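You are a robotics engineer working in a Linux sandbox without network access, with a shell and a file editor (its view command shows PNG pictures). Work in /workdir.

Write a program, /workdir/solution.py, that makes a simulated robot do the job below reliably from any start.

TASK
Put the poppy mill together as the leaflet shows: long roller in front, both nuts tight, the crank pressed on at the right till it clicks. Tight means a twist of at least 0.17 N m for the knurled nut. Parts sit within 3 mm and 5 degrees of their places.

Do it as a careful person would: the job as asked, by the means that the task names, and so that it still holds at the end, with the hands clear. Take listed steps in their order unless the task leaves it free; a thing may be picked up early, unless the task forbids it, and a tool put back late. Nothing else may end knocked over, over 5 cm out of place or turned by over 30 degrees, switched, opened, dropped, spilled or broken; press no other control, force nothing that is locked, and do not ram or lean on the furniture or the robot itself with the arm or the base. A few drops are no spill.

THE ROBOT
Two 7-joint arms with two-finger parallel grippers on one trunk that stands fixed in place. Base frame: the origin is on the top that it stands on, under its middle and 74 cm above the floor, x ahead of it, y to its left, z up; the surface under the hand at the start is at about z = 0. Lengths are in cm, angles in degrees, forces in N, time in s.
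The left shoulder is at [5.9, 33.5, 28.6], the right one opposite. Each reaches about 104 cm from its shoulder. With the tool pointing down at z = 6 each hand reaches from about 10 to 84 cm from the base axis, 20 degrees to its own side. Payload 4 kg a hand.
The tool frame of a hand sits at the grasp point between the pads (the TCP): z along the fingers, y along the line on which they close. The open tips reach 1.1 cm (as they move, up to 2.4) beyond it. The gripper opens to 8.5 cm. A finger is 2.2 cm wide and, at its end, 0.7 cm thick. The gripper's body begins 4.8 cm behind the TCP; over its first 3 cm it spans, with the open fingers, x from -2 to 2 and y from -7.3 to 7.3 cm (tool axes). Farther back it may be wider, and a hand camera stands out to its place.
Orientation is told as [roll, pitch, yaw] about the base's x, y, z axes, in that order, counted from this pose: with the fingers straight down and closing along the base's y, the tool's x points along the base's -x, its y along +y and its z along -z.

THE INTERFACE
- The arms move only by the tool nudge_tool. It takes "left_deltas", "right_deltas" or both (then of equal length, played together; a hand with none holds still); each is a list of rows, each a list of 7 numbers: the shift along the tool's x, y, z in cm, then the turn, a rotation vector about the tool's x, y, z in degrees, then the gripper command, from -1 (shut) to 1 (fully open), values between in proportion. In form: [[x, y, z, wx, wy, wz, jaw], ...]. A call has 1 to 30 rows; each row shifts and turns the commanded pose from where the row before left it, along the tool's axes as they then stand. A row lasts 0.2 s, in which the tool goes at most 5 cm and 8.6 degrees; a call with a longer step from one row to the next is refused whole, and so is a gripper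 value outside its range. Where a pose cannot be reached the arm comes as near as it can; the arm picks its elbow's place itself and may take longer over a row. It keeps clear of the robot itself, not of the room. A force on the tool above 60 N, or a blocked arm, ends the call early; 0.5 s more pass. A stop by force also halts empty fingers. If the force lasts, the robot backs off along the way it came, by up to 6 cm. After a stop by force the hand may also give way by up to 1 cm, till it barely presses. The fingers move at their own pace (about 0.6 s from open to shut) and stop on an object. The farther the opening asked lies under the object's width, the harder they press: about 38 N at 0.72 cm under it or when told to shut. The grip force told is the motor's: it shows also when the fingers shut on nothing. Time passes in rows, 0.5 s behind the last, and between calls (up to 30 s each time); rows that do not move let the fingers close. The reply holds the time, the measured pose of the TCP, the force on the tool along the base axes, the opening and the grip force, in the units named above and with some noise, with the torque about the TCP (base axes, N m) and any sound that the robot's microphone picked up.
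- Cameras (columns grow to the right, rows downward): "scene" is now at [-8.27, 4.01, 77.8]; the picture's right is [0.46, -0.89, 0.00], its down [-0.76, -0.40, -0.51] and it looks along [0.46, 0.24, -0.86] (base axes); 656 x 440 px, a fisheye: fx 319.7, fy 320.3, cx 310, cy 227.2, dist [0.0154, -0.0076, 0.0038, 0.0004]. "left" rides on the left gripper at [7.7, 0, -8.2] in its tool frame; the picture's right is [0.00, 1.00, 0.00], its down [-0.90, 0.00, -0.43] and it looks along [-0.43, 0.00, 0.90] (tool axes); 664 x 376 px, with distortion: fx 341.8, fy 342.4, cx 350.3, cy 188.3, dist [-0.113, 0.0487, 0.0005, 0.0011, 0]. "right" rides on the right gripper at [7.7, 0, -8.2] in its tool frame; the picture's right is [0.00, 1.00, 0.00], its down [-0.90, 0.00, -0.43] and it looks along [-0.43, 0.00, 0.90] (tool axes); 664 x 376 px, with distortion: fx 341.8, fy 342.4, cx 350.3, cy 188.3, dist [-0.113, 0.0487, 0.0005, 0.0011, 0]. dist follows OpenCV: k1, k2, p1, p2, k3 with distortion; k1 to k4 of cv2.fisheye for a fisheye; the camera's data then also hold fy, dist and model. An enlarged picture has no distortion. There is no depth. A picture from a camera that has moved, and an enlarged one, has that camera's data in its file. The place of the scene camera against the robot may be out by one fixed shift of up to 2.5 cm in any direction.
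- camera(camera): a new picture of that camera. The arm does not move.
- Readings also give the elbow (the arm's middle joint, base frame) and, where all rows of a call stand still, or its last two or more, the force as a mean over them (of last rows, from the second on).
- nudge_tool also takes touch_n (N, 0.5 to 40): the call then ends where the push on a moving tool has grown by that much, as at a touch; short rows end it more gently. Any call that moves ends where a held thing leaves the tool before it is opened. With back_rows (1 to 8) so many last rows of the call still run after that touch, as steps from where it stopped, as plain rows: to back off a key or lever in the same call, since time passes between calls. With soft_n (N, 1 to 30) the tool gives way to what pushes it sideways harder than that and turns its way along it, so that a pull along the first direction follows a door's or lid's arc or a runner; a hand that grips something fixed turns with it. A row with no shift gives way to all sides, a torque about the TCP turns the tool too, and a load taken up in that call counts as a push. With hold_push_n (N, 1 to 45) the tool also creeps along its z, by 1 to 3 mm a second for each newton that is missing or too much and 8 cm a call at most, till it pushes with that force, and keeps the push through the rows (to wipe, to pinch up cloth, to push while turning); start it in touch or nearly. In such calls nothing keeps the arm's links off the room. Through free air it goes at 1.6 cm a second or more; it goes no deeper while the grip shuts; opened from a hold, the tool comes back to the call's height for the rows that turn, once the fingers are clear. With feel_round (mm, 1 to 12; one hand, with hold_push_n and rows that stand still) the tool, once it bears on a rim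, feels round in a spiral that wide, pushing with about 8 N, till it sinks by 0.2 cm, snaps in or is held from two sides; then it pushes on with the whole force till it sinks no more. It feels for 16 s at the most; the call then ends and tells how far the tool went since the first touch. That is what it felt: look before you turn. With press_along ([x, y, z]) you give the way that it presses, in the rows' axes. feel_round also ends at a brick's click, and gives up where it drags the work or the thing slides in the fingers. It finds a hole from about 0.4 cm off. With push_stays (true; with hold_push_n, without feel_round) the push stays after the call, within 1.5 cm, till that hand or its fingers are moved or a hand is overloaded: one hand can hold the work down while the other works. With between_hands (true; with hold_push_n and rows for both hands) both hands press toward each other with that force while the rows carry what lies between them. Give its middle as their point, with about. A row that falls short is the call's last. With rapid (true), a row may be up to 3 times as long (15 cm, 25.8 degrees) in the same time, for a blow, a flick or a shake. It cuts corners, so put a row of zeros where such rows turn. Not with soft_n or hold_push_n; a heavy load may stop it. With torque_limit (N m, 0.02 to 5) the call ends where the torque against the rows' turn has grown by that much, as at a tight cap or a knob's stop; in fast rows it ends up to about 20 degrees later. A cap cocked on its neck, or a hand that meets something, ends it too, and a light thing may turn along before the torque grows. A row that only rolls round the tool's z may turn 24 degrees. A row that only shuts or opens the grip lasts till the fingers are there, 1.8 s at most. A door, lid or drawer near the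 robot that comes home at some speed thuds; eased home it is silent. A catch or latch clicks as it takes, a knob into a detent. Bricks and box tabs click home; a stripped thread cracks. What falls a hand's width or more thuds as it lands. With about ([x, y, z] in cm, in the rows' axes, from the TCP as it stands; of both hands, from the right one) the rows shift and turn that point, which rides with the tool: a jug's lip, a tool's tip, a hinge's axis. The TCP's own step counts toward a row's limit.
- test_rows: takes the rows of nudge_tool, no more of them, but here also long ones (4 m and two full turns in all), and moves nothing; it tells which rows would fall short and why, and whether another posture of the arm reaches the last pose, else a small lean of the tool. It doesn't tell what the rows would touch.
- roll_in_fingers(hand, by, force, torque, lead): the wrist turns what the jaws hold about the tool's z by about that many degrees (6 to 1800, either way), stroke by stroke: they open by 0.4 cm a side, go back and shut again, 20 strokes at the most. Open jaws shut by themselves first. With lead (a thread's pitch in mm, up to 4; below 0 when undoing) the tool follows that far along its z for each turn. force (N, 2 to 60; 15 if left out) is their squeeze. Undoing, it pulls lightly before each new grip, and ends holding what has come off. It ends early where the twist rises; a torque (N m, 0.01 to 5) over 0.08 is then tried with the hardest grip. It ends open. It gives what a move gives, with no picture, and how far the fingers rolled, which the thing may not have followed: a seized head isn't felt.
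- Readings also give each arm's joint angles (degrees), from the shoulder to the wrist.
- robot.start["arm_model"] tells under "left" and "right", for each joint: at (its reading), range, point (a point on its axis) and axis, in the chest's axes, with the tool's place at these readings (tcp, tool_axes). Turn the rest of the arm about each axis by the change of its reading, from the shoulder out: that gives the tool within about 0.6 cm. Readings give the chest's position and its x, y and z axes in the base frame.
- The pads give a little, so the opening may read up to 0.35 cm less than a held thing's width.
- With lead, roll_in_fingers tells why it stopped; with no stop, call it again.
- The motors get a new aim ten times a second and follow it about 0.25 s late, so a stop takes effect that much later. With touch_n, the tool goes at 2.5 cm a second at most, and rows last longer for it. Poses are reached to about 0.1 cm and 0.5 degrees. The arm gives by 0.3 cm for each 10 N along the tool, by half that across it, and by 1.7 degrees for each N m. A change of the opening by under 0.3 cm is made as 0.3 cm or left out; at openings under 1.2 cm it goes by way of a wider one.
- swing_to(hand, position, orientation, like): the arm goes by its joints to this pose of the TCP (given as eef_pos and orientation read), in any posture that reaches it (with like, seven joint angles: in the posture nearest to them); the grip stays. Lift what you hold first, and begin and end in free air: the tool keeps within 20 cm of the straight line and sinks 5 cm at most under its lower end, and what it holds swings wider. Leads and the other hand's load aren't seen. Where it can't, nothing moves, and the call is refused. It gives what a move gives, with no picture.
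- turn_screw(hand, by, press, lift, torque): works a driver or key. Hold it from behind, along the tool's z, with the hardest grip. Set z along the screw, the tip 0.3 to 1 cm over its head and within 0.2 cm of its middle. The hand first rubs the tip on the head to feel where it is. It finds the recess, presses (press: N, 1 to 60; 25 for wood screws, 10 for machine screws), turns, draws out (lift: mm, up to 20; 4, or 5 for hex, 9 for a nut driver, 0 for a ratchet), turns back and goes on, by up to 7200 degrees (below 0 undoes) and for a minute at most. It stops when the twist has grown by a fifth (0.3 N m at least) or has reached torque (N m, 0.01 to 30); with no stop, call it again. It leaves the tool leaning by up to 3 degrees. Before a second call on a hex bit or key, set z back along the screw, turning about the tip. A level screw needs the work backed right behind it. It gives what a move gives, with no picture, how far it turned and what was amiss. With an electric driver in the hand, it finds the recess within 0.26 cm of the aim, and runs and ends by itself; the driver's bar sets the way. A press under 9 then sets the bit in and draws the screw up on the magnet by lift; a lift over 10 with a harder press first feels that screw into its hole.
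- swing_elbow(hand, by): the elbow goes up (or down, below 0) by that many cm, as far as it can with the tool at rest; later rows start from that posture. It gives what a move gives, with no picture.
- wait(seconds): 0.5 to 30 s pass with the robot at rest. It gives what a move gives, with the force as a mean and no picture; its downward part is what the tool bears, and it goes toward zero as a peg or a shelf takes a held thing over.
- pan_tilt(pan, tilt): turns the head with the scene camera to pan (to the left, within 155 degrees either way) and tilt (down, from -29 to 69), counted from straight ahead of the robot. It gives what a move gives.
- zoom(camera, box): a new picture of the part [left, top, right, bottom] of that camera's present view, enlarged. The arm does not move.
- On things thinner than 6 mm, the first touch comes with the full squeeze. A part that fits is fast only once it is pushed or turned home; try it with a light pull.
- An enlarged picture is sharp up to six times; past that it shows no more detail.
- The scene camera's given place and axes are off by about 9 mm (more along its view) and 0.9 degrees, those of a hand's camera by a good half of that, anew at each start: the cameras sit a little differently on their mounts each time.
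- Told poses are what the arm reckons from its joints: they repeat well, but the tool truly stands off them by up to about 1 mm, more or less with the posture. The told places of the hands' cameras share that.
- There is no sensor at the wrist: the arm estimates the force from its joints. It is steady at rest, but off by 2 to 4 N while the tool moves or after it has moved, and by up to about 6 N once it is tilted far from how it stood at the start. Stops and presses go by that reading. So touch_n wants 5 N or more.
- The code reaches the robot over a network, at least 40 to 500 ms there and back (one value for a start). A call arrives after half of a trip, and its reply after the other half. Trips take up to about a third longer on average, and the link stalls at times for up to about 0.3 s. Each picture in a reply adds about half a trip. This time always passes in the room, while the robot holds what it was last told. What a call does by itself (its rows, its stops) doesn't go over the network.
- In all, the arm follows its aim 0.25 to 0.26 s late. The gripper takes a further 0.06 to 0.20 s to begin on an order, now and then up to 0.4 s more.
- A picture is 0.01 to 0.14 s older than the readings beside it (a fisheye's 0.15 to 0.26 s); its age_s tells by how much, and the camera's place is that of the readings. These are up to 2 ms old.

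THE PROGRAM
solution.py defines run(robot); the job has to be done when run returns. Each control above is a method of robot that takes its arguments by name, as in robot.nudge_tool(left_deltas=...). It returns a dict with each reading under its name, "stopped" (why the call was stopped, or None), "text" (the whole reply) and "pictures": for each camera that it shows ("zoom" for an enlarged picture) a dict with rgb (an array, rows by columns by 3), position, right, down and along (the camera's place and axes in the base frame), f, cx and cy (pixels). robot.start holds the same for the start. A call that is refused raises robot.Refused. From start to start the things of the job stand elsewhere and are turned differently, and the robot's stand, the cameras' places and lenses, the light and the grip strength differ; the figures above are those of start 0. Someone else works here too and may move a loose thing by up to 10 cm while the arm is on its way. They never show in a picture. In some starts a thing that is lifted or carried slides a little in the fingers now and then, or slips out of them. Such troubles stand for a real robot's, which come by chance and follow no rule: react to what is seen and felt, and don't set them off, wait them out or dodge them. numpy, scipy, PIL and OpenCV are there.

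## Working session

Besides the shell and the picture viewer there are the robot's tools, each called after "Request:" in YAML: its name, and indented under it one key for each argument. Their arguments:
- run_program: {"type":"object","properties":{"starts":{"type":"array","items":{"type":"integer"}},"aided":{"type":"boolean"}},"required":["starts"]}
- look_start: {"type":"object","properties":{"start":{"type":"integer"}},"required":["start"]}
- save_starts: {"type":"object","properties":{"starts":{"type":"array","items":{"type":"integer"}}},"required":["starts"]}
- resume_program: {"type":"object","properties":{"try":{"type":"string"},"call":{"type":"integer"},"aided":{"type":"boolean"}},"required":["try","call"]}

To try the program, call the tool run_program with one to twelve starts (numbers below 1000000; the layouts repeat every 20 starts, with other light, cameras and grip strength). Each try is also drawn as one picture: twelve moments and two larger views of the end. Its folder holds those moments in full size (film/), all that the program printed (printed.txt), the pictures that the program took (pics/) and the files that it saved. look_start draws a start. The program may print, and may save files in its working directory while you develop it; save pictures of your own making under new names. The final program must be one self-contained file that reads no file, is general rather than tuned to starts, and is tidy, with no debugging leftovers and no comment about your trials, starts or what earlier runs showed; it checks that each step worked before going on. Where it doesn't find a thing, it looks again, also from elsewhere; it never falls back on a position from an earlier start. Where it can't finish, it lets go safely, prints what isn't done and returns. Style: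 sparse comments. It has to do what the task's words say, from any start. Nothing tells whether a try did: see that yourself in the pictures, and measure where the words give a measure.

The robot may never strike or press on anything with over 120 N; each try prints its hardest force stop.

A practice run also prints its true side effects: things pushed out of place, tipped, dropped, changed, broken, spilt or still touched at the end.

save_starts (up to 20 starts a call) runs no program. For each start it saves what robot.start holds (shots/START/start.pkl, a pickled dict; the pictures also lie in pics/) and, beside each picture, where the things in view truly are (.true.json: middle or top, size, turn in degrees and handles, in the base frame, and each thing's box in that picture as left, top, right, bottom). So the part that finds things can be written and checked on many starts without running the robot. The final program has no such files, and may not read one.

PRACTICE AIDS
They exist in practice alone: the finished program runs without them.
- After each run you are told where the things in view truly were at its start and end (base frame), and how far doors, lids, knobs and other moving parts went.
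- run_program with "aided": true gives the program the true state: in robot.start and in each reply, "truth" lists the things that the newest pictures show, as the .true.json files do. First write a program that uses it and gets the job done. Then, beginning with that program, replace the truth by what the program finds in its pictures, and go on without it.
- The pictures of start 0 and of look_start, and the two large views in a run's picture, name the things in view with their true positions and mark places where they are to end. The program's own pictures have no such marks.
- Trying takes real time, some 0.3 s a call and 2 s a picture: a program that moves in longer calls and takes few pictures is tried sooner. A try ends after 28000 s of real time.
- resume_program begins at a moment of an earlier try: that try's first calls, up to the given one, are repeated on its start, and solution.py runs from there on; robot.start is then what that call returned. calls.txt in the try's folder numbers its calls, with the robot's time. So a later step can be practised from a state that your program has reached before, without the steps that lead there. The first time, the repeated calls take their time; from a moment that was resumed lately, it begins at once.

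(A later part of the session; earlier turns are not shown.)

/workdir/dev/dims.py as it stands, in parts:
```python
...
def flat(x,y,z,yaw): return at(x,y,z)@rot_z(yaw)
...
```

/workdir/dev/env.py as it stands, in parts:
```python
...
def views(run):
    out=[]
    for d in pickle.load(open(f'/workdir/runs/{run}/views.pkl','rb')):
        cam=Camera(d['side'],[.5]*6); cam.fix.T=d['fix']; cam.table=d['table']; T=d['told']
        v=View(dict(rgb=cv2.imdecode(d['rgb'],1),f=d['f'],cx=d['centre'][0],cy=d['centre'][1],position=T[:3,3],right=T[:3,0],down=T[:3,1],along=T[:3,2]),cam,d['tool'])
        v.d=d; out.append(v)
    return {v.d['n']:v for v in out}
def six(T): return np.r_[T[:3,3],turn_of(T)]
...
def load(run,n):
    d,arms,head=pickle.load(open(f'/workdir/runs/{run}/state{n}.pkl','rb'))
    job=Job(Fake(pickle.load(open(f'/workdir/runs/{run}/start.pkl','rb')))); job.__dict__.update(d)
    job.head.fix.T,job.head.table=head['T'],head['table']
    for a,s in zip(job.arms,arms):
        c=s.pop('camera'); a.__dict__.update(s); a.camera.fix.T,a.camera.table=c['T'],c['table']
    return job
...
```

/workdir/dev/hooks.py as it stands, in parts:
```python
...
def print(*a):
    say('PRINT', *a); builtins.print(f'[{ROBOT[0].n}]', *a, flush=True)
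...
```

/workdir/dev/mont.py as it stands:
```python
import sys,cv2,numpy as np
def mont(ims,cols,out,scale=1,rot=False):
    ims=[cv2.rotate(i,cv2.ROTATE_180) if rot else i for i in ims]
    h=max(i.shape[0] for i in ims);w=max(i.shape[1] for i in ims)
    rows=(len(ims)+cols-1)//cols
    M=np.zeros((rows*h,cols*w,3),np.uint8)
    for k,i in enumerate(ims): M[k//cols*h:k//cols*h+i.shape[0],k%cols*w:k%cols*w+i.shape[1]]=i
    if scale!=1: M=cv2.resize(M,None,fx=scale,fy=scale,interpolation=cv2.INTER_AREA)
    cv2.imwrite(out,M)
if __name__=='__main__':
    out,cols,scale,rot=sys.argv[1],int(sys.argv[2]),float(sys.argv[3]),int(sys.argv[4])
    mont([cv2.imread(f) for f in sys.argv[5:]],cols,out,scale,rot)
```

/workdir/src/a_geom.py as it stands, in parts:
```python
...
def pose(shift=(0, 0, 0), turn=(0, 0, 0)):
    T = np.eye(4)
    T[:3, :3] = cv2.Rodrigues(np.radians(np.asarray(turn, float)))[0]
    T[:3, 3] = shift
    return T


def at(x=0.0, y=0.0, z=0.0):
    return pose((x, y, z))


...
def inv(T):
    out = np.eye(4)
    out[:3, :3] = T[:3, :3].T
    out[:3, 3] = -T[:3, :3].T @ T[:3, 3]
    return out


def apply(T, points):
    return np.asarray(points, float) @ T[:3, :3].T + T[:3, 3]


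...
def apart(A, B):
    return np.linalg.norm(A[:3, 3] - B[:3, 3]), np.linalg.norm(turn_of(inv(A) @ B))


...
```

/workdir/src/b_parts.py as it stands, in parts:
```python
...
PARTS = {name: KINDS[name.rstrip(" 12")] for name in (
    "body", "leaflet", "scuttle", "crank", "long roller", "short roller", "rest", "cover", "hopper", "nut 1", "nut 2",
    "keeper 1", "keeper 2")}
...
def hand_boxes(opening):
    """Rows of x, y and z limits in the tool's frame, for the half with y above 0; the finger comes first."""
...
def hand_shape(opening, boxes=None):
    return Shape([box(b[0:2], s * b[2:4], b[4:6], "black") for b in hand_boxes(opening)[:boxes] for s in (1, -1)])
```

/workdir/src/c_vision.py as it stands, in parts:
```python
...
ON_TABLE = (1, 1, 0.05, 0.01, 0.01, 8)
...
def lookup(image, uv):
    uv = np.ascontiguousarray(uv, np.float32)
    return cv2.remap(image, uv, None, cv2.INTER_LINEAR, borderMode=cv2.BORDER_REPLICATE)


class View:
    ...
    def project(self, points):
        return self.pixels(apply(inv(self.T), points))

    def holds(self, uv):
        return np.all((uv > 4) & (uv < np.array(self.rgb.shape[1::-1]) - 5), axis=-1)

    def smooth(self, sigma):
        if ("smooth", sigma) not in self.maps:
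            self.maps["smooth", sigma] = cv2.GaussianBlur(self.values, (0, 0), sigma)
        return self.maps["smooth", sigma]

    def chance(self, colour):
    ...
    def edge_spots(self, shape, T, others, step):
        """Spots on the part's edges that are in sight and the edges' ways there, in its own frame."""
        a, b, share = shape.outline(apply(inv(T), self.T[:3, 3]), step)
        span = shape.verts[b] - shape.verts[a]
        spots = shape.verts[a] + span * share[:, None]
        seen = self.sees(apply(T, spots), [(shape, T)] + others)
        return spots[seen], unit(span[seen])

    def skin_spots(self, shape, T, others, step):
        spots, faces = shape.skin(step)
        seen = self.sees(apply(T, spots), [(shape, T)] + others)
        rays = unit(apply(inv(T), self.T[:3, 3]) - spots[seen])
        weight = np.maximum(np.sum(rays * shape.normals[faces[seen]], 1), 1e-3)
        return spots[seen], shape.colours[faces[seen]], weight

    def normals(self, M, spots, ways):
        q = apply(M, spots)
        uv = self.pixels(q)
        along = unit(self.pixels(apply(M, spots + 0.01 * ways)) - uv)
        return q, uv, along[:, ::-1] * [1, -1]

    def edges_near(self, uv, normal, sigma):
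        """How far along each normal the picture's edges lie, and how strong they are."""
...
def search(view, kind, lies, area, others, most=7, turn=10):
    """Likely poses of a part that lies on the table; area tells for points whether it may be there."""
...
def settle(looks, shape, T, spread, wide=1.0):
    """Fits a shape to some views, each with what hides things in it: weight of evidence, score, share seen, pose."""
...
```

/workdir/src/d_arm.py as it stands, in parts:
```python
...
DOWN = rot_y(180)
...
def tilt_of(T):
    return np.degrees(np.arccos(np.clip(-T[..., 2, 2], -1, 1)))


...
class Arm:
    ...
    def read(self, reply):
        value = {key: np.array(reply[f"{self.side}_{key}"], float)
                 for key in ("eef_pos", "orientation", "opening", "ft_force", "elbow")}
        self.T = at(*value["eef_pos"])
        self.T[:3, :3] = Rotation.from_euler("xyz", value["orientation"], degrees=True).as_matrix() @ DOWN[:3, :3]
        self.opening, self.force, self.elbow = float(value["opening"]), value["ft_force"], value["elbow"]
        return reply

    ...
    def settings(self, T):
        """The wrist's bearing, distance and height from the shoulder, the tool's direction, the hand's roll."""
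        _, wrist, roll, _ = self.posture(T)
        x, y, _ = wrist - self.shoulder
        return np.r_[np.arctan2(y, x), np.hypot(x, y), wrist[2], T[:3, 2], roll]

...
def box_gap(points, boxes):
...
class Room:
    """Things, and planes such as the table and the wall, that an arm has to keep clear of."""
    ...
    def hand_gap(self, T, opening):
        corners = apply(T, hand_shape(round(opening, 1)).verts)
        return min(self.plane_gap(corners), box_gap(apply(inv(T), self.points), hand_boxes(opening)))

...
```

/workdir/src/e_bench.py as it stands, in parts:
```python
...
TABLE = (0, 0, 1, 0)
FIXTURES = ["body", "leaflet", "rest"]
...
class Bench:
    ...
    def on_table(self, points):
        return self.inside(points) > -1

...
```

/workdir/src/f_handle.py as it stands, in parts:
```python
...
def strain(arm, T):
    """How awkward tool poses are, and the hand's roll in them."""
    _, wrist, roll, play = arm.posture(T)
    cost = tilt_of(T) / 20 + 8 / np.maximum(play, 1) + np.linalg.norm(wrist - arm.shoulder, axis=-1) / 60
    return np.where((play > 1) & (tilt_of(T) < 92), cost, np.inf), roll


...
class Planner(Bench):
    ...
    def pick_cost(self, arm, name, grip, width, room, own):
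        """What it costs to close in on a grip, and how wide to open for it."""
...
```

```bash
cd /workdir; export OMP_NUM_THREADS=1 OPENBLAS_NUM_THREADS=1; cat > /tmp/d3.py <<'EOF'
exec(open('/workdir/dev/env.py').read())
def show(run,n,name):
    job=load(run,n); kind=PARTS[name]; P=job.places[name]; print(name,six(P),P[2,:3])
    room=job.room(None,name); own=apply(P,kind.shape.cloud); flat=Room([],[TABLE])
    for g,(G,w,c) in enumerate(kind.grips):
        T=P@G; U=kind.on_table[0]@G
        if tilt_of(T)<70 and tilt_of(U)<70 and abs(T[2,1])<.1 and abs(U[2,1])<.2 and (g//48)%2==0 or False:
            print(g,w,'tilts',tilt_of(T).round(),tilt_of(U).round(),'table gaps',round(flat.hand_gap(T,w),2),round(flat.hand_gap(U,w),2),'own',round(box_gap(apply(inv(T),own),hand_boxes(min(w+.5,8.5))),2),
              [(round(float(strain(a,T)[0]),1),round(job.pick_cost(a,name,G,w,room,own)[0],1)) for a in job.arms])
show('020_start1',321,'nut 2')
show('020_start2',213,'keeper 2')
EOF
python3 /tmp/d3.py;  awk -F'[][ ]' '$2>=149 && $2<=214' runs/020_start2/say.txt | cut -c1-190 | grep -v -e "travel.*True" -e NONE -e match;  awk -F'[][ ]' '$2>=70 && $2<=135' runs/020_start4/say.txt | cut -c1-190 | grep -v -e "travel.*True" -e NONE | head -42
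```

```text
nut 2 [ 21.38   4.34   1.2   12.24  91.36 -35.52] [-0.97 -0.26 -0.  ]
676 2.45 tilts 30.0 60.0 table gaps 0.19 -2.79 own 0.23 [(inf, inf), (2.8, inf)]
677 2.45 tilts 30.0 60.0 table gaps 0.4 -2.67 own 0.23 [(inf, inf), (2.8, inf)]
678 2.45 tilts 45.0 45.0 table gaps 0.1 -0.09 own 0.23 [(inf, inf), (7.6, inf)]
679 2.45 tilts 45.0 45.0 table gaps 0.27 0.08 own 0.23 [(inf, inf), (7.1, inf)]
680 2.45 tilts 60.0 30.0 table gaps 0.01 -0.0 own 0.23 [(inf, inf), (inf, inf)]
681 2.45 tilts 60.0 30.0 table gaps 0.14 0.21 own 0.23 [(inf, inf), (inf, inf)]
keeper 2 [44.05 19.53  1.18 89.94  0.07  0.05] [-0.  1.  0.]
100 6.8 tilts 30.0 60.0 table gaps 0.35 -1.34 own 0.27 [(3.1, 0.0), (2.8, 0.0)]
101 6.8 tilts 30.0 60.0 table gaps 0.53 -1.24 own 0.27 [(3.1, 0.0), (2.8, 0.0)]
102 6.8 tilts 45.0 45.0 table gaps 0.23 1.75 own 0.27 [(4.8, inf), (3.6, inf)]
103 6.8 tilts 45.0 45.0 table gaps 0.37 1.89 own 0.27 [(4.8, inf), (3.6, inf)]
104 6.8 tilts 60.0 30.0 table gaps 0.11 1.87 own 0.27 [(6.9, inf), (inf, inf)]
105 6.8 tilts 60.0 30.0 table gaps 0.21 2.04 own 0.27 [(6.8, inf), (inf, inf)]
[149 244s]    > nudge_tool stopped in row 6 (right hand): the held thing left the tool; the commanded pose is now the measured one thud
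[149 244s] PRINT right keeper: the keeper 2 slipped out of the fingers
[150 246s] FIND AGAIN
[159 251s]   find scene keeper 0.87 [ 55.47   9.69   3.2  158.74  84.87  -0.  ]
[165 291s]   looks 2 at [55.47  9.69  1.6 ]
[165 291s]   cand keeper 2 False [423.95   0.79   1.  ] [  55.68    9.57    3.24 -159.15  -84.09    0.  ] 10.5s
[165 291s]   cand keeper 2 False [104.35   0.48   1.  ] [55.85  8.91 -0.02 -0.    0.   58.08] 10.5s
[165 291s]   cand keeper 2 False [97.87  0.46  1.  ] [ 56.09   8.54   1.96 -35.74  52.97  61.29] 10.5s
[165 291s] PRINT ASIDE keeper 2
[165 291s] choose keeper 2 right w 6.8 open 8.5 pick [54.81 10.17  1.59] tilt 45 roll 303 play 35 put [44.04 16.02  2.24] tilt 45 roll 162 play 17 0.7s
[171 317s]   inspect keeper 2 [  55.57    9.65    3.2  -158.74  -84.79    0.09] moved [0.14 0.52]
[174 322s]   feel short 0.09 err [ 0.04  0.02 -0.09 -0.08  0.06 -0.17] F [-1.   0.3 -1. ]
[175 324s]   jaws 0.0 6.8 F [-0.9  0.1  2.6]
[179 331s]    > nudge_tool stopped in row 16 (right hand): the held thing left the tool; the commanded pose is now the measured one None
[179 331s] PRINT right keeper: the keeper 2 slipped out of the fingers
[180 332s] FIND AGAIN
[189 340s]   find scene keeper 0.89 [66.06 12.58  1.19 89.73 -8.2  -8.2 ]
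[197 385s]   looks 2 at [65.77 11.01  1.19]
[197 385s]   cand keeper 2 False [364.79   0.79   1.  ] [66.33 12.5   1.19 89.72 -8.28 -8.28] 12.6s
[197 385s]   cand keeper 2 False [122.76   0.44   1.  ] [ 66.04  11.01   3.13  15.34 179.34   0.  ] 12.6s
[197 385s]   cand keeper 2 False [121.63   0.49   1.  ] [ 65.36   7.35   1.19  11.06 121.85 121.85] 12.6s
[197 385s] PRINT ASIDE keeper 2
[197 385s] choose keeper 2 left w 6.8 open 8.5 pick [65.84  9.85  2.47] tilt 0 roll 79 play 33 put [44.   16.9   2.48] tilt 0 roll 67 play 20 0.0s
[200 400s]   inspect keeper 2 [66.38 12.47  1.21 89.69 -8.21 -8.19] moved [0.06 0.1 ]
[203 405s]   feel short -0.07 err [0.03 0.03 0.07 0.11 0.04 0.16] F [0.1 0.9 1. ]
[204 406s]   jaws 0.0 6.8 F [-0.4  0.9  0.9]
[208 410s]   sight hold [0.01 0.02 0.06] [-0.03 -0.28  0.08]
[210 413s]   feel short 0.16 err [-0.09 -0.01 -0.16 -0.03  0.02 -0.02] F [-0.1  0.2  4.9]
[211 414s]   jaws 8.5 8.48 F [-0.4 -0.6  1.2]
[213 416s]   inspect keeper 2 [44.05 19.53  1.18 89.94  0.07  0.05] moved [0.07 0.1 ]
[213 416s] PRINT ASIDE keeper 2
[213 416s] choose keeper 2 left w 6.8 open 8.5 pick [44.05 16.84  2.47] tilt 0 roll 67 play 20 put [44.   16.9   2.48] tilt 0 roll 67 play 20 0.0s
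[71 123s]   feel short -0.03 err [ 0.09  0.06  0.04 -0.18 -0.03  0.07] F [-1.9  1.2  0.6]
[72 124s]   jaws 0.0 0.47 F [-1.4  1.   2. ]
[75 128s]    > nudge_tool stopped in row 7 (right hand): the held thing left the tool; the commanded pose is now the measured one None
[75 128s] PRINT scuttle: the scuttle slipped out of the fingers
[76 130s] FIND AGAIN
[85 136s]   find scene scuttle 0.8 [ 15.3   23.13   3.78  72.07 -64.74 -64.74]
[85 136s]   travel right False [16.49 21.81 20.91] err [ 54.95  62.54 -20.17  -0.08  -0.07  79.4 ] elbow off 3 [] 1.6s
[85 136s]   travel right False [15.81 20.92 20.91] err [ 69.11  45.07 -20.17  -0.09  -0.06  64.4 ] elbow off 3 [] 1.9s
[85 136s]   travel right False [14.91 20.23 20.91] err [ 78.27  24.53 -20.17  -0.09  -0.04  49.4 ] elbow off 3 [] 1.8s
[91 159s]   looks 2 at [12.75 23.97  3.78]
[91 159s]   cand scuttle False [263.56   0.81   0.98] [ 10.42  22.44   3.78 -71.89  65.04 -65.05] 9.9s
[91 159s]   cand scuttle False [251.48   0.72   1.  ] [10.42 22.44  3.79 66.5  73.44 73.44] 9.9s
[91 159s]   cand scuttle False [218.25   0.88   0.98] [ 15.29  22.93   3.77  71.94 -64.97 -64.97] 9.9s
[91 159s] PRINT ASIDE scuttle
[91 159s] choose scuttle left w 0.45 open 1.35 pick [15.88 17.19  4.99] tilt 45 roll 175 play 27 put [52.88 32.79  4.91] tilt 45 roll 34 play 14 0.2s
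[94 174s]   match inspect scuttle [0.75 0.97]
[94 174s]   inspect scuttle [ 10.62  22.39   3.82 -72.18  64.62 -64.76] moved [0.21 0.5 ]
[97 179s]   feel short -0.09 err [-0.07 -0.03  0.09 -0.03 -0.11  0.22] F [-0.8 -1.3 -0.7]
[98 180s]   jaws 0.0 0.0 F [-1.1 -1.6 -0.7]
[99 181s]   jaws 1.35 1.27 F [-0.9 -1.7 -0.5]
[99 181s] PRINT scuttle: the fingers didn't close on the scuttle
[100 184s] PRINT ASIDE scuttle
[100 184s] choose scuttle left w 0.45 open 1.35 pick [16.13 17.19  5.05] tilt 45 roll 175 play 27 put [52.88 32.79  4.91] tilt 45 roll 34 play 14 0.2s
[103 186s]   match inspect scuttle [0.62 0.96]
[103 186s]   inspect scuttle [ 10.56  21.76   3.98 -72.3   64.01 -64.62] moved [0.65 0.57]
[103 186s] PRINT ASIDE scuttle
[103 186s] choose scuttle left w 0.45 open 1.35 pick [16.11 16.61  5.24] tilt 45 roll 175 play 27 put [52.88 32.79  4.91] tilt 45 roll 34 play 14 0.2s
[106 188s]   match inspect scuttle [0.62 0.97]
[106 188s]   inspect scuttle [ 10.26  21.99   4.01 -70.48  66.64 -67.82] moved [0.38 3.96]
[109 193s]   feel short 0.0 err [ 0.06 -0.02 -0.   -0.16 -0.04  0.23] F [-0.5 -0.9 -0.5]
[110 194s]   jaws 0.0 0.0 F [-0.6 -0.8 -0.7]
[111 195s]   jaws 1.35 1.27 F [-0.5 -0.7 -0.5]
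[111 195s] PRINT scuttle: the fingers didn't close on the scuttle
[112 198s] PRINT ASIDE scuttle
[112 198s] choose scuttle right w 0.45 open 2.6500000000000004 pick [15.71 16.48  4.96] tilt 59 roll 35 play 15 put [48.7  27.62  5.18] tilt 30 roll 55 play 22 0.2s
[119 214s]   match inspect scuttle [0.55 1.  ]
[119 214s] PRINT scuttle: the scuttle isn't where it was
[119 214s] FIND AGAIN
[129 223s]   find scene scuttle 0.8 [ 13.46  22.55   3.78  65.36 -75.07 -75.07]
[135 238s]   looks 2 at [11.19 23.98  3.78]
[135 238s]   cand scuttle False [279.96   0.88   0.9 ] [ 13.44  22.37   3.78  65.19 -75.3  -75.3 ] 8.5s
[135 238s]   cand scuttle False [268.65   0.76   0.92] [ 13.44  22.38   3.77 -72.98 -63.19  63.19] 8.5s
```

```bash
cd /workdir; ls runs/020_start4/o*seek*; python3 -c "
import cv2
a=cv2.imread('runs/020_start4/o091_seek0.jpg'); print(a.shape); cv2.imwrite('/tmp/a.png',a)"
```

```text
runs/020_start4/o065_seek0.jpg
runs/020_start4/o091_seek0.jpg
runs/020_start4/o135_seek0.jpg
(377, 1328, 3)
```

View /tmp/a.png

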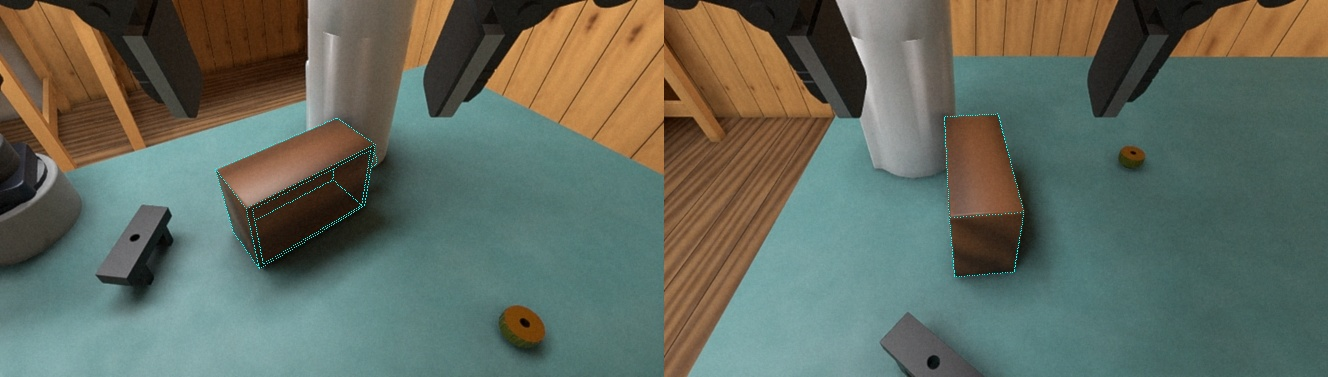

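```bash
cd /workdir; export OMP_NUM_THREADS=1 OPENBLAS_NUM_THREADS=1; cat > /tmp/d4.py <<'EOF'
exec(open('/workdir/dev/env.py').read())
# response of random lines against brightness
rng=np.random.default_rng(0)
for run,ns in (('020_start4',(88,91,94,85)),('020_start6',(583,598,608)),('020_start1',(219,222,216)),('020_start2',(162,159)),('020_start5',(55,13))):
    V=views(run)
    for n in ns:
        if n not in V: continue
        v=V[n]; h,w=v.rgb.shape[:2]; uv=rng.uniform([20,20],[w-20,h-20],(30000,2)); a=rng.uniform(0,6.3,30000); nr=np.c_[np.cos(a),np.sin(a)]
        where,slope=v.edges_near(uv,nr,1.2); b=lookup(v.smooth(1.2),uv[None])[0].mean(1)
        s=np.max(slope*(np.abs(where)<1.5),1)
        print(run,n,v.d['side'],*[f'{lo}-{hi}: {np.percentile(s[(b>lo)&(b<hi)],60):.3f}' if ((b>lo)&(b<hi)).sum()>50 else '-' for lo,hi in ((12,35),(35,50),(50,70),(70,100),(100,140),(140,260))])
EOF
python3 /tmp/d4.py
```

```text
020_start4 88 left 12-35: 0.057 35-50: 0.041 50-70: 0.047 70-100: 0.030 100-140: 0.014 140-260: 0.011
020_start4 91 left 12-35: 0.058 35-50: 0.035 50-70: 0.043 70-100: 0.016 100-140: 0.016 140-260: 0.009
020_start4 94 left 12-35: 0.048 35-50: 0.033 50-70: 0.030 70-100: 0.017 100-140: 0.017 140-260: 0.010
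020_start4 85 scene - 35-50: 0.015 50-70: 0.019 70-100: 0.019 100-140: 0.008 140-260: 0.006
020_start6 583 right 12-35: 0.052 35-50: 0.029 50-70: 0.022 70-100: 0.025 100-140: 0.010 140-260: 0.009
020_start6 598 left 12-35: 0.034 35-50: 0.021 50-70: 0.034 70-100: 0.012 100-140: 0.007 140-260: 0.005
020_start6 608 scene - - 50-70: 0.010 70-100: 0.020 100-140: 0.007 140-260: 0.005
020_start1 219 left 12-35: 0.032 35-50: 0.018 50-70: 0.031 70-100: 0.007 100-140: 0.006 140-260: 0.015
020_start1 222 left 12-35: 0.059 35-50: 0.018 50-70: 0.014 70-100: 0.009 100-140: 0.005 140-260: 0.005
020_start1 216 scene - 35-50: 0.031 50-70: 0.036 70-100: 0.020 100-140: 0.013 140-260: 0.011
020_start2 162 left 12-35: 0.020 35-50: 0.020 50-70: 0.013 70-100: 0.007 100-140: 0.006 140-260: 0.025
020_start2 159 scene - 35-50: 0.036 50-70: 0.030 70-100: 0.017 100-140: 0.012 140-260: 0.010
020_start5 55 right 12-35: 0.045 35-50: 0.032 50-70: 0.032 70-100: 0.019 100-140: 0.011 140-260: 0.007
020_start5 13 scene - 35-50: 0.031 50-70: 0.025 70-100: 0.014 100-140: 0.009 140-260: 0.008
```

```bash
cd /workdir; export OMP_NUM_THREADS=1 OPENBLAS_NUM_THREADS=1; cat > dev/b1.py <<'EOF'
exec(open('/workdir/dev/env.py').read())
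# benchmark: true pose and rival poses of known parts in hand views
rng=np.random.default_rng(0); out=[]; t0=time.time()
for run in sys.argv[1:]:
    V=views(run); count=collections.Counter()
    ns=[n for n in V if n>=15 and V[n].tool is not None]; rng.shuffle(ns)
    for n in ns:
        v=V[n]; P=v.d['places']; hand=[(hand_shape(round(v.d['opening'],1),6),v.tool)]
        if v.d['held'] or n<44: continue
        for name,T in P.items():
            kn=name.rstrip(' 12'); kind=PARTS[name]; sh=kind.shape
            if name in FIXTURES or 'roller' in name or count[kn]>=3: continue
            if apply(T,sh.verts)[:,2].min()>.5 or not v.holds(v.project(apply(T,sh.verts))).all(): continue
            if not np.allclose(T[2,:3],kind.lies[0][2,:3],atol=.1) and kn!='crank': continue
            if run=='020_start1' and name=='nut 2' and n>200: continue
            oth=[(PARTS[m].shape,Q) for m,Q in P.items() if m!=name]+hand
            ev,sc,share,G=settle([(v,oth)],sh,T,ON_TABLE,.5)
            if share<.7 or sc<.5 or apart(G,T)[0]>.5: continue
            count[kn]+=1; mid=apply(G,sh.middle); riv=[]
            for lie in kind.lies:
                for S in search(v,kind,[lie],lambda p:np.linalg.norm(p[:,:2]-mid[:2],axis=1)<7,oth,3):
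                    Q=settle([(v,oth)],sh,S,ON_TABLE)[3]
                    if all(apart(Q,G@A)[0]>.5 or apart(Q,G@A)[1]>12 for A in kind.alike): riv.append(Q)
            # somewhere else in the picture
            far=[settle([(v,oth)],sh,S,ON_TABLE)[3] for S in search(v,kind,kind.lies[:2],lambda p:(np.linalg.norm(p[:,:2]-mid[:2],axis=1)>2*sh.radius)&(np.linalg.norm(p[:,:2]-mid[:2],axis=1)<35),oth+[(sh,G)],3)]
            out.append((run,n,name,G,riv,far))
        v.maps={}
    print(run,dict(count),round(time.time()-t0),flush=True)
pickle.dump(out,open(f'/tmp/bench_{sys.argv[1]}.pkl','wb'))
EOF
python3 dev/b1.py 020_start1 020_start2 020_start3 019_start1 019_start4 019_start6 & python3 dev/b1.py 020_start4 020_start5 020_start6 019_start3 019_start5 019_start2; wait
```

```text
020_start4 {'nut': 3, 'keeper': 3, 'cover': 1} 16
020_start1 {'cover': 2, 'keeper': 3, 'nut': 3, 'scuttle': 1} 18
020_start2 {'keeper': 3, 'nut': 3, 'scuttle': 1, 'cover': 1, 'crank': 1} 31
020_start5 {'crank': 3, 'nut': 3, 'scuttle': 3, 'keeper': 3, 'hopper': 1, 'cover': 2} 39
020_start3 {'nut': 2, 'keeper': 3, 'scuttle': 2, 'crank': 2} 46
020_start6 {'scuttle': 3, 'keeper': 2, 'nut': 3, 'cover': 2} 57
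019_start1 {'crank': 3, 'scuttle': 1, 'keeper': 3, 'nut': 3, 'hopper': 1} 63
019_start4 {'nut': 1, 'cover': 1} 65
019_start3 {'keeper': 3, 'scuttle': 1, 'nut': 2} 67
019_start6 {'scuttle': 1} 67
019_start5 {'scuttle': 1, 'keeper': 1} 73
019_start2 {'nut': 3, 'scuttle': 3, 'keeper': 2} 84
```

```bash
cd /workdir; export OMP_NUM_THREADS=1 OPENBLAS_NUM_THREADS=1; cat > dev/b2.py <<'EOF'
exec(open('/workdir/dev/env.py').read())
B=sum((pickle.load(open(f,'rb')) for f in sorted(glob.glob('/tmp/bench_*.pkl'))),[])
VV={r:views(r) for r in {b[0] for b in B}}
def others(v,name): return [(PARTS[m].shape,Q) for m,Q in v.d['places'].items() if m!=name]+[(hand_shape(round(v.d['opening'],1),6),v.tool)]
for run,ns,name,p in (('020_start4',(88,91,94),'scuttle',(15.29,22.93,3.77,71.94,-64.97,-64.97)),('020_start4',(132,135),'scuttle',(13.44,22.37,3.78,65.19,-75.3,-75.3)),
    ('020_start2',(162,165,171),'keeper 2',(55.68,9.57,3.24,-159.15,-84.09,0)),('020_start2',(194,197,200,213),'keeper 2',(66.33,12.5,1.19,89.72,-8.28,-8.28)),
    ('020_start1',(219,222,259),'nut 2',(31.01,16.47,1.57,179.99,-1.71,0)),('020_start1',(282,285,292),'nut 2',(27.04,7.4,1.54,179.99,1.78,0))):
    for n in ns:
        if n not in VV[run]: continue
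        v=VV[run][n]; kind=PARTS[name]; sh=kind.shape; oth=others(v,name)
        ev,sc,share,G=settle([(v,oth)],sh,pose(p[:3],p[3:]),ON_TABLE,.5); mid=apply(G,sh.middle); riv=[]
        if sc<.4: continue
        for lie in kind.lies:
            for S in search(v,kind,[lie],lambda p:np.linalg.norm(p[:,:2]-mid[:2],axis=1)<7,oth,3):
                Q=settle([(v,oth)],sh,S,ON_TABLE)[3]
                if all(apart(Q,G@A)[0]>.5 or apart(Q,G@A)[1]>12 for A in kind.alike): riv.append(Q)
        B.append((run,n,name,G,riv,[]))
def feats(v,sh,T,oth):
    P,ways=v.edge_spots(sh,T,oth,sh.radius/25); S,c,w=v.skin_spots(sh,T,oth,sh.radius/12)
    if len(P)<12 or len(S)<6: return None
    q,uv,normal=v.normals(inv(v.T)@T,P,ways); sigma=max(1.2,.006*sh.radius*v.f/np.median(q[:,2]))
    where,slope=v.edges_near(uv,normal,sigma); g=np.exp(-.5*(where/sigma)**2)
    b=lookup(v.smooth(3),uv[None])[0].mean(1)
    u=v.project(apply(T,S))[None]; tint=sum(np.sum((w*lookup(v.chance(k),u)[0])[c==k]) for k in set(c))/w.sum()
    return slope,g,b,tint,w.sum()
F=[]
for run,n,name,G,riv,far in B:
    v=VV[run][n]; sh=PARTS[name].shape; oth=others(v,name)
    gx=cv2.Sobel(v.smooth(.75),cv2.CV_32F,1,0,scale=1/8); noise=np.median(np.linalg.norm(gx[::3,::3],axis=2))
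    F.append((run,n,name,noise,feats(v,sh,G,oth),[f for f in (feats(v,sh,Q,oth) for Q in riv) if f],[f for f in (feats(v,sh,Q,oth) for Q in far) if f])); v.maps={}
pickle.dump(F,open('/tmp/feats.pkl','wb')); print(len(F),np.percentile([f[3] for f in F],[0,25,50,75,100]))
EOF
python3 dev/b2.py; cat > dev/b3.py <<'EOF'
import pickle,numpy as np,itertools,collections
np.set_printoptions(precision=2,suppress=True,linewidth=200)
F=pickle.load(open('/tmp/feats.pkl','rb'))
def sc(f,noise,t0,k):
    slope,g,b,tint,_=f; t2=t0**2+(k*noise/b[:,None])**2
    e=np.max(slope**2/(slope**2+t2)*g,1).mean(); return e*tint,len(b)
for t0,k in ((.015,0),(.015,1),(.015,2),(.01,2),(.01,3),(.015,3),(.025,0),(.025,2),(.01,4.5)):
    S=[(f[2].rstrip(' 12'),sc(f[4],f[3],t0,k),[sc(r,f[3],t0,k) for r in f[5]],[sc(r,f[3],t0,k)[0] for r in f[6]]) for f in F]
    true=np.array([s[1][0] for s in S]); far=np.array([max(s[3]) for s in S if s[3]])
    txt=''
    for c in (0.2,.3,.4,.5,None):
        ev=(lambda s,n:(s-c)*n) if c else (lambda s,n:s)
        bad=collections.Counter(s[0] for s in S if s[2] and max(ev(*r) for r in s[2])>ev(*s[1])); txt+=f' c={c}:{sum(bad.values())}'
        if c==.3: b3=dict(bad)
    print(t0,k,'true',np.percentile(true,[0,5,50]),'far',np.percentile(far,[50,95,100]),txt,b3,dict(bad))
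EOF
python3 dev/b3.py
```

```text
105 [0.38 0.52 0.79 0.95 1.43]
0.015 0 true [0.51 0.54 0.76] far [0.49 0.78 0.88]  c=0.2:13 c=0.3:8 c=0.4:6 c=0.5:6 c=None:9 {'keeper': 2, 'nut': 2, 'scuttle': 4} {'scuttle': 3, 'nut': 6}
0.015 1 true [0.49 0.53 0.76] far [0.49 0.77 0.88]  c=0.2:12 c=0.3:6 c=0.4:3 c=0.5:5 c=None:12 {'nut': 2, 'scuttle': 4} {'scuttle': 5, 'nut': 7}
0.015 2 true [0.45 0.5  0.75] far [0.46 0.74 0.88]  c=0.2:7 c=0.3:2 c=0.4:3 c=0.5:9 c=None:13 {'nut': 1, 'scuttle': 1} {'scuttle': 6, 'nut': 7}
0.01 2 true [0.46 0.51 0.75] far [0.46 0.75 0.88]  c=0.2:7 c=0.3:2 c=0.4:3 c=0.5:8 c=None:14 {'nut': 1, 'scuttle': 1} {'scuttle': 7, 'nut': 7}
0.01 3 true [0.42 0.49 0.74] far [0.41 0.72 0.88]  c=0.2:5 c=0.3:3 c=0.4:3 c=0.5:8 c=None:13 {'nut': 2, 'scuttle': 1} {'scuttle': 6, 'nut': 7}
0.015 3 true [0.42 0.48 0.74] far [0.41 0.71 0.88]  c=0.2:5 c=0.3:3 c=0.4:3 c=0.5:9 c=None:13 {'nut': 2, 'scuttle': 1} {'scuttle': 6, 'nut': 7}
0.025 0 true [0.47 0.51 0.75] far [0.44 0.77 0.88]  c=0.2:8 c=0.3:6 c=0.4:5 c=0.5:6 c=None:10 {'nut': 2, 'scuttle': 4} {'scuttle': 3, 'nut': 7}
0.025 2 true [0.43 0.49 0.74] far [0.42 0.73 0.88]  c=0.2:6 c=0.3:3 c=0.4:3 c=0.5:9 c=None:13 {'nut': 2, 'scuttle': 1} {'scuttle': 6, 'nut': 7}
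0.01 4.5 true [0.38 0.46 0.71] far [0.36 0.69 0.88]  c=0.2:4 c=0.3:3 c=0.4:5 c=0.5:8 c=None:13 {'nut': 2, 'scuttle': 1} {'scuttle': 6, 'nut': 7}
```

```bash
cd /workdir; grep -n -e "^24[3-9]" -e "^25" runs/020_start3/calls.txt | cut -c1-160; cat > solution.py <<'EOF'
def run(robot):
    def show(t, r): print(t, r['right_eef_pos'], r['right_orientation'], r['right_ft_force'], r['right_opening'], r.get('stopped'))
    show('start', robot.start)
    show('still', robot.nudge_tool(right_deltas=[[0, 0, 0, 0, 0, 0, -1]] * 4))
    for k in range(4):
        show('back', robot.nudge_tool(right_deltas=[[-0.08, 0, -0.29, 0, 0, 0, -1]] + [[0, 0, 0, 0, 0, 0, -1]] * 2))
    show('open', robot.nudge_tool(right_deltas=[[0, 0, 0, 0, 0, 0, 0]]))
    show('out', robot.nudge_tool(right_deltas=[[0, 0, -1, 0, 0, 0, 0]] * 6))
    r = robot.swing_to(hand='right', position=[32.9, -45, 35], orientation=[0, 0, 100], like=[-25, 9, 0, 78, 0, 93, 120])
    print(r['text'])
EOF
```

```text
25:25 47.7 s test_rows
243:243 707.5 s nudge_tool
244:244 714.1 s nudge_tool
245:245 717.0 s nudge_tool
246:246 720.0 s nudge_tool
247:247 723.0 s nudge_tool
248:248 726.0 s nudge_tool
249:249 729.0 s nudge_tool
250:250 730.6 s nudge_tool
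251:251 732.2 s nudge_tool
```

Request:
resume_program:
  try: "020_start3"
  call: 249

```text
start 3: the program ran to its end; ended at 747 s after 8 calls; force stops 0; side effects: none; picture: runs/021_start3/film.png
truly, at the start (base frame, cm): meal scuttle middle [18.9, -5.6, 2.5], turned -53.0 degrees; long roller middle [34.8, -23.6, 2.8], turned 8.0 degrees; short roller middle [27.5, -23.2, 2.8], turned 8.0 degrees; axle keeper middle [12.1, 6.9, 1.6], turned 78.0 degrees; axle keeper middle [34.2, 18.4, 1.6], turned 27.0 degrees; seed hopper middle [61.2, 0.8, 4.3], turned 79.0 degrees; hopper cover middle [48.0, -30.3, 1.8], turned 100.0 degrees; knurled nut middle [47.7, 13.4, 0.8], turned -140.0 degrees; knurled nut middle [32.7, 29.0, 0.8], turned 40.0 degrees; mill crank middle [36.0, -43.5, 2.9], turned -164.0 degrees; roller rest middle [31.1, -22.7, 1.6], turned -82.0 degrees; leaflet middle [66.6, -32.1, 13.3], turned -91.0 degrees
truly, at the end (base frame, cm): meal scuttle middle [38.3, -5.0, 3.7], turned -90.0 degrees; long roller middle [38.0, -6.3, 9.6], turned -180.0 degrees; short roller middle [41.7, -5.0, 9.6], turned -180.0 degrees; axle keeper middle [39.7, -10.7, 11.8], turned 90.0 degrees; axle keeper middle [39.8, 0.6, 11.8], turned 90.0 degrees; seed hopper middle [61.2, 0.8, 4.3], turned 79.0 degrees; hopper cover middle [48.0, -30.3, 1.8], turned 100.0 degrees; knurled nut middle [39.8, 0.7, 14.2], turned -163.0 degrees; knurled nut middle [39.8, -10.7, 14.2], turned 4.0 degrees; mill crank middle [38.0, -15.2, 6.3], turned 180.0 degrees; roller rest middle [30.9, -22.7, 1.6], turned -82.0 degrees; leaflet middle [66.6, -32.1, 13.3], turned -91.0 degrees
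start [37.94, -14.73, 9.79] [64.5, 56.9, -29.8] [-6.5, -30.3, 8.3] 2.16 None
still [37.94, -14.73, 9.79] [64.4, 56.9, -29.9] [-6.6, -30.2, 8.7] 2.16 None
back [37.92, -14.73, 9.79] [64.4, 56.9, -29.7] [-4.3, -24.5, 7.0] 2.16 None
back [37.92, -14.73, 9.79] [64.5, 56.9, -29.7] [-3.1, -18.1, 5.9] 2.16 None
back [37.91, -14.73, 9.79] [64.5, 56.9, -29.7] [-1.5, -11.3, 4.9] 2.16 None
back [37.9, -14.73, 9.79] [64.5, 56.9, -29.7] [0.0, -5.0, 4.0] 2.16 None
open [37.93, -14.53, 9.87] [65.3, 57.2, -28.5] [-0.9, -0.7, 5.6] 4.24 None
out [37.12, -20.45, 11.27] [65.3, 57.1, -28.6] [-1.5, 2.0, 4.3] 4.24 None
clock: 746.7
left_eef_pos: [38.34, 53.14, 40.99]
left_orientation: [-0.2, -0.2, 160.3]
left_ft_force: [0.2, 1.0, 0.9]
left_moment: [-0.13, 0.07, -0.19]
left_opening: 3.59
left_finger_force: 0.2
left_joint angles: [-28.9, 9.0, 3.7, 77.6, -0.3, 93.3, 52.2]
left_elbow: [11.61, 36.69, 70.11]
right_eef_pos: [32.93, -44.99, 35.01]
right_orientation: [0.1, -0.1, 100.0]
right_ft_force: [0.4, 1.4, 1.3]
right_moment: [0.03, -0.17, 0.11]
right_opening: 4.24
right_finger_force: 0.0
right_joint angles: [-140.9, -40.8, -60.2, 99.3, -35.2, 101.6, 0.0]
right_elbow: [27.1, -14.71, 60.11]
chest position: [-0.02, -0.02, 28.57]
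chest axes: [[1.0, 0.0, 0.0], [0.0, 1.0, 0.0], [0.0, 0.0, 1.0]]
head pan, tilt: [0.0, 61.9]
```

```bash
cd /workdir; grep -h PRESS runs/0{18,19,20}*/say.txt | cut -c1-200; head -7 runs/020_start6/calls.txt; cat > solution.py <<'EOF'
def run(robot):
    r = robot.start
    for side in ('right', 'left'):
        j = list(r[side + '_joint angles'])
        print(side, r[side + '_eef_pos'], r[side + '_orientation'], j, r[side + '_elbow'])
        like = [j[0] - j[2], 9, 0, j[3], 0, j[5], j[6]]
        r = robot.swing_to(hand=side, position=list(r[side + '_eef_pos']), orientation=list(r[side + '_orientation']), like=like)
        print(r['clock'], r[side + '_eef_pos'], r[side + '_orientation'], r[side + '_joint angles'], r[side + '_elbow'], r['stopped'])
EOF
```

```text
[249 729s] PRESS True {'hold_push_n': 30, 'press_along': [0.2718156984305174, -0.002747211325708133, 0.9623454052036939]} [ -1.52  -6.41   9.35  80.87  45.97 -47.14]
[314 850s] PRESS True {'hold_push_n': 18, 'press_along': [-0.7119928296422011, 0.005553682010113522, 0.7021647720828936]} [ -1.86  -7.22   9.52  88.64  11.89 -12.22]
1 0.2 s test_rows
2 2.5 s nudge_tool
3 2.9 s test_rows
4 6.0 s nudge_tool
5 7.5 s swing_elbow
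6 9.4 s pan_tilt
7 9.7 s cameragrep: runs/018*/say.txt: No such file or directory
```

Request:
resume_program:
  try: "020_start6"
  call: 15

```text
start 6: the program ran to its end; ended at 51 s after 2 calls; force stops 0; side effects: none; picture: runs/022_start6/film.png
truly, at the start (base frame, cm): meal scuttle middle [22.7, -9.9, 2.5], turned 119.0 degrees; long roller middle [31.7, -33.6, 2.8], turned 23.0 degrees; short roller middle [24.5, -35.2, 2.8], turned 23.0 degrees; axle keeper middle [48.3, -6.2, 1.6], turned 174.0 degrees; axle keeper middle [22.2, 3.1, 1.6], turned -74.0 degrees; seed hopper middle [53.8, 13.0, 4.3], turned 164.0 degrees; hopper cover middle [46.7, -26.9, 1.8], turned -112.0 degrees; knurled nut middle [42.7, 11.9, 0.8], turned -104.0 degrees; knurled nut middle [39.2, 20.3, 0.8], turned -93.0 degrees; mill crank middle [44.7, -42.1, 1.1], turned 142.0 degrees; roller rest middle [27.9, -33.7, 1.6], turned -67.0 degrees
truly, at the end (base frame, cm): meal scuttle middle [22.7, -9.9, 2.5], turned 119.0 degrees; long roller middle [31.7, -33.6, 2.8], turned 23.0 degrees; short roller middle [24.5, -35.2, 2.8], turned 23.0 degrees; axle keeper middle [48.3, -6.2, 1.6], turned 174.0 degrees; axle keeper middle [22.2, 3.1, 1.6], turned -74.0 degrees; seed hopper middle [53.8, 13.0, 4.3], turned 164.0 degrees; hopper cover middle [46.7, -26.9, 1.8], turned -112.0 degrees; knurled nut middle [42.7, 11.9, 0.8], turned -104.0 degrees; knurled nut middle [39.2, 20.3, 0.8], turned -93.0 degrees; mill crank middle [44.7, -42.1, 1.1], turned 142.0 degrees
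right [32.77, -59.86, 41.09] [-0.1, 0.2, -115.4] [98.2, -10.5, 138.3, 78.6, 6.8, 93.7, 105.6] [8.69, -39.88, 70.01]
49.2 [32.77, -59.88, 41.12] [-0.2, -0.1, -115.4] [-39.8, 8.9, 6.6, 77.6, -0.8, 93.6, 110.9] [10.7, -37.6, 70.09] None
left [38.84, 11.95, 47.06] [-0.2, -0.2, 37.2] [23.4, 12.3, -12.7, 62.7, 2.9, 105.0, 107.6] [14.3, 30.02, 69.69]
50.9 [38.83, 11.94, 47.07] [-0.2, -0.2, 37.2] [33.3, 11.7, 1.1, 63.2, -0.1, 104.9, 110.5] [13.39, 28.79, 69.8] None
```

```bash
cd /workdir; export OMP_NUM_THREADS=1 OPENBLAS_NUM_THREADS=1; cat > dev/sub.py <<'EOF'
def sub(path, old, new):
    path = '/workdir/' + path
    s = open(path).read()
    assert s.count(old) == 1, (path, old, s.count(old))
    open(path, 'w').write(s.replace(old, new))
def between(path, start, end, new):
    path = '/workdir/' + path
    s = open(path).read()
    assert s.count(start) == 1, (path, start, s.count(start))
    a = s.index(start); b = s.index(end, a) if end else len(s)
    open(path, 'w').write(s[:a] + new + s[b:])
EOF
cat > /tmp/d5.py <<'EOF'
exec(open('/workdir/dev/env.py').read())
job=load('020_start6',824)
for a,p,o in ((job.arms[1],[32.77,-59.88,41.12],[-0.2,-0.1,-115.4]),(job.arms[0],[38.83,11.94,47.07],[-.2,-.2,37.2])):
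    T=at(*p); T[:3,:3]=Rotation.from_euler('xyz',o,degrees=True).as_matrix()@DOWN[:3,:3]; print(a.side,a.settings(T),np.degrees(a.settings(T)[0]))
EOF
python3 /tmp/d5.py
```

```text
right [-0.78 38.01 72.07 -0.   -0.   -1.   70.43] -44.96458938905303
left [ -0.57  38.85  78.02   0.    -0.    -1.   290.08] -32.74958327209944
```

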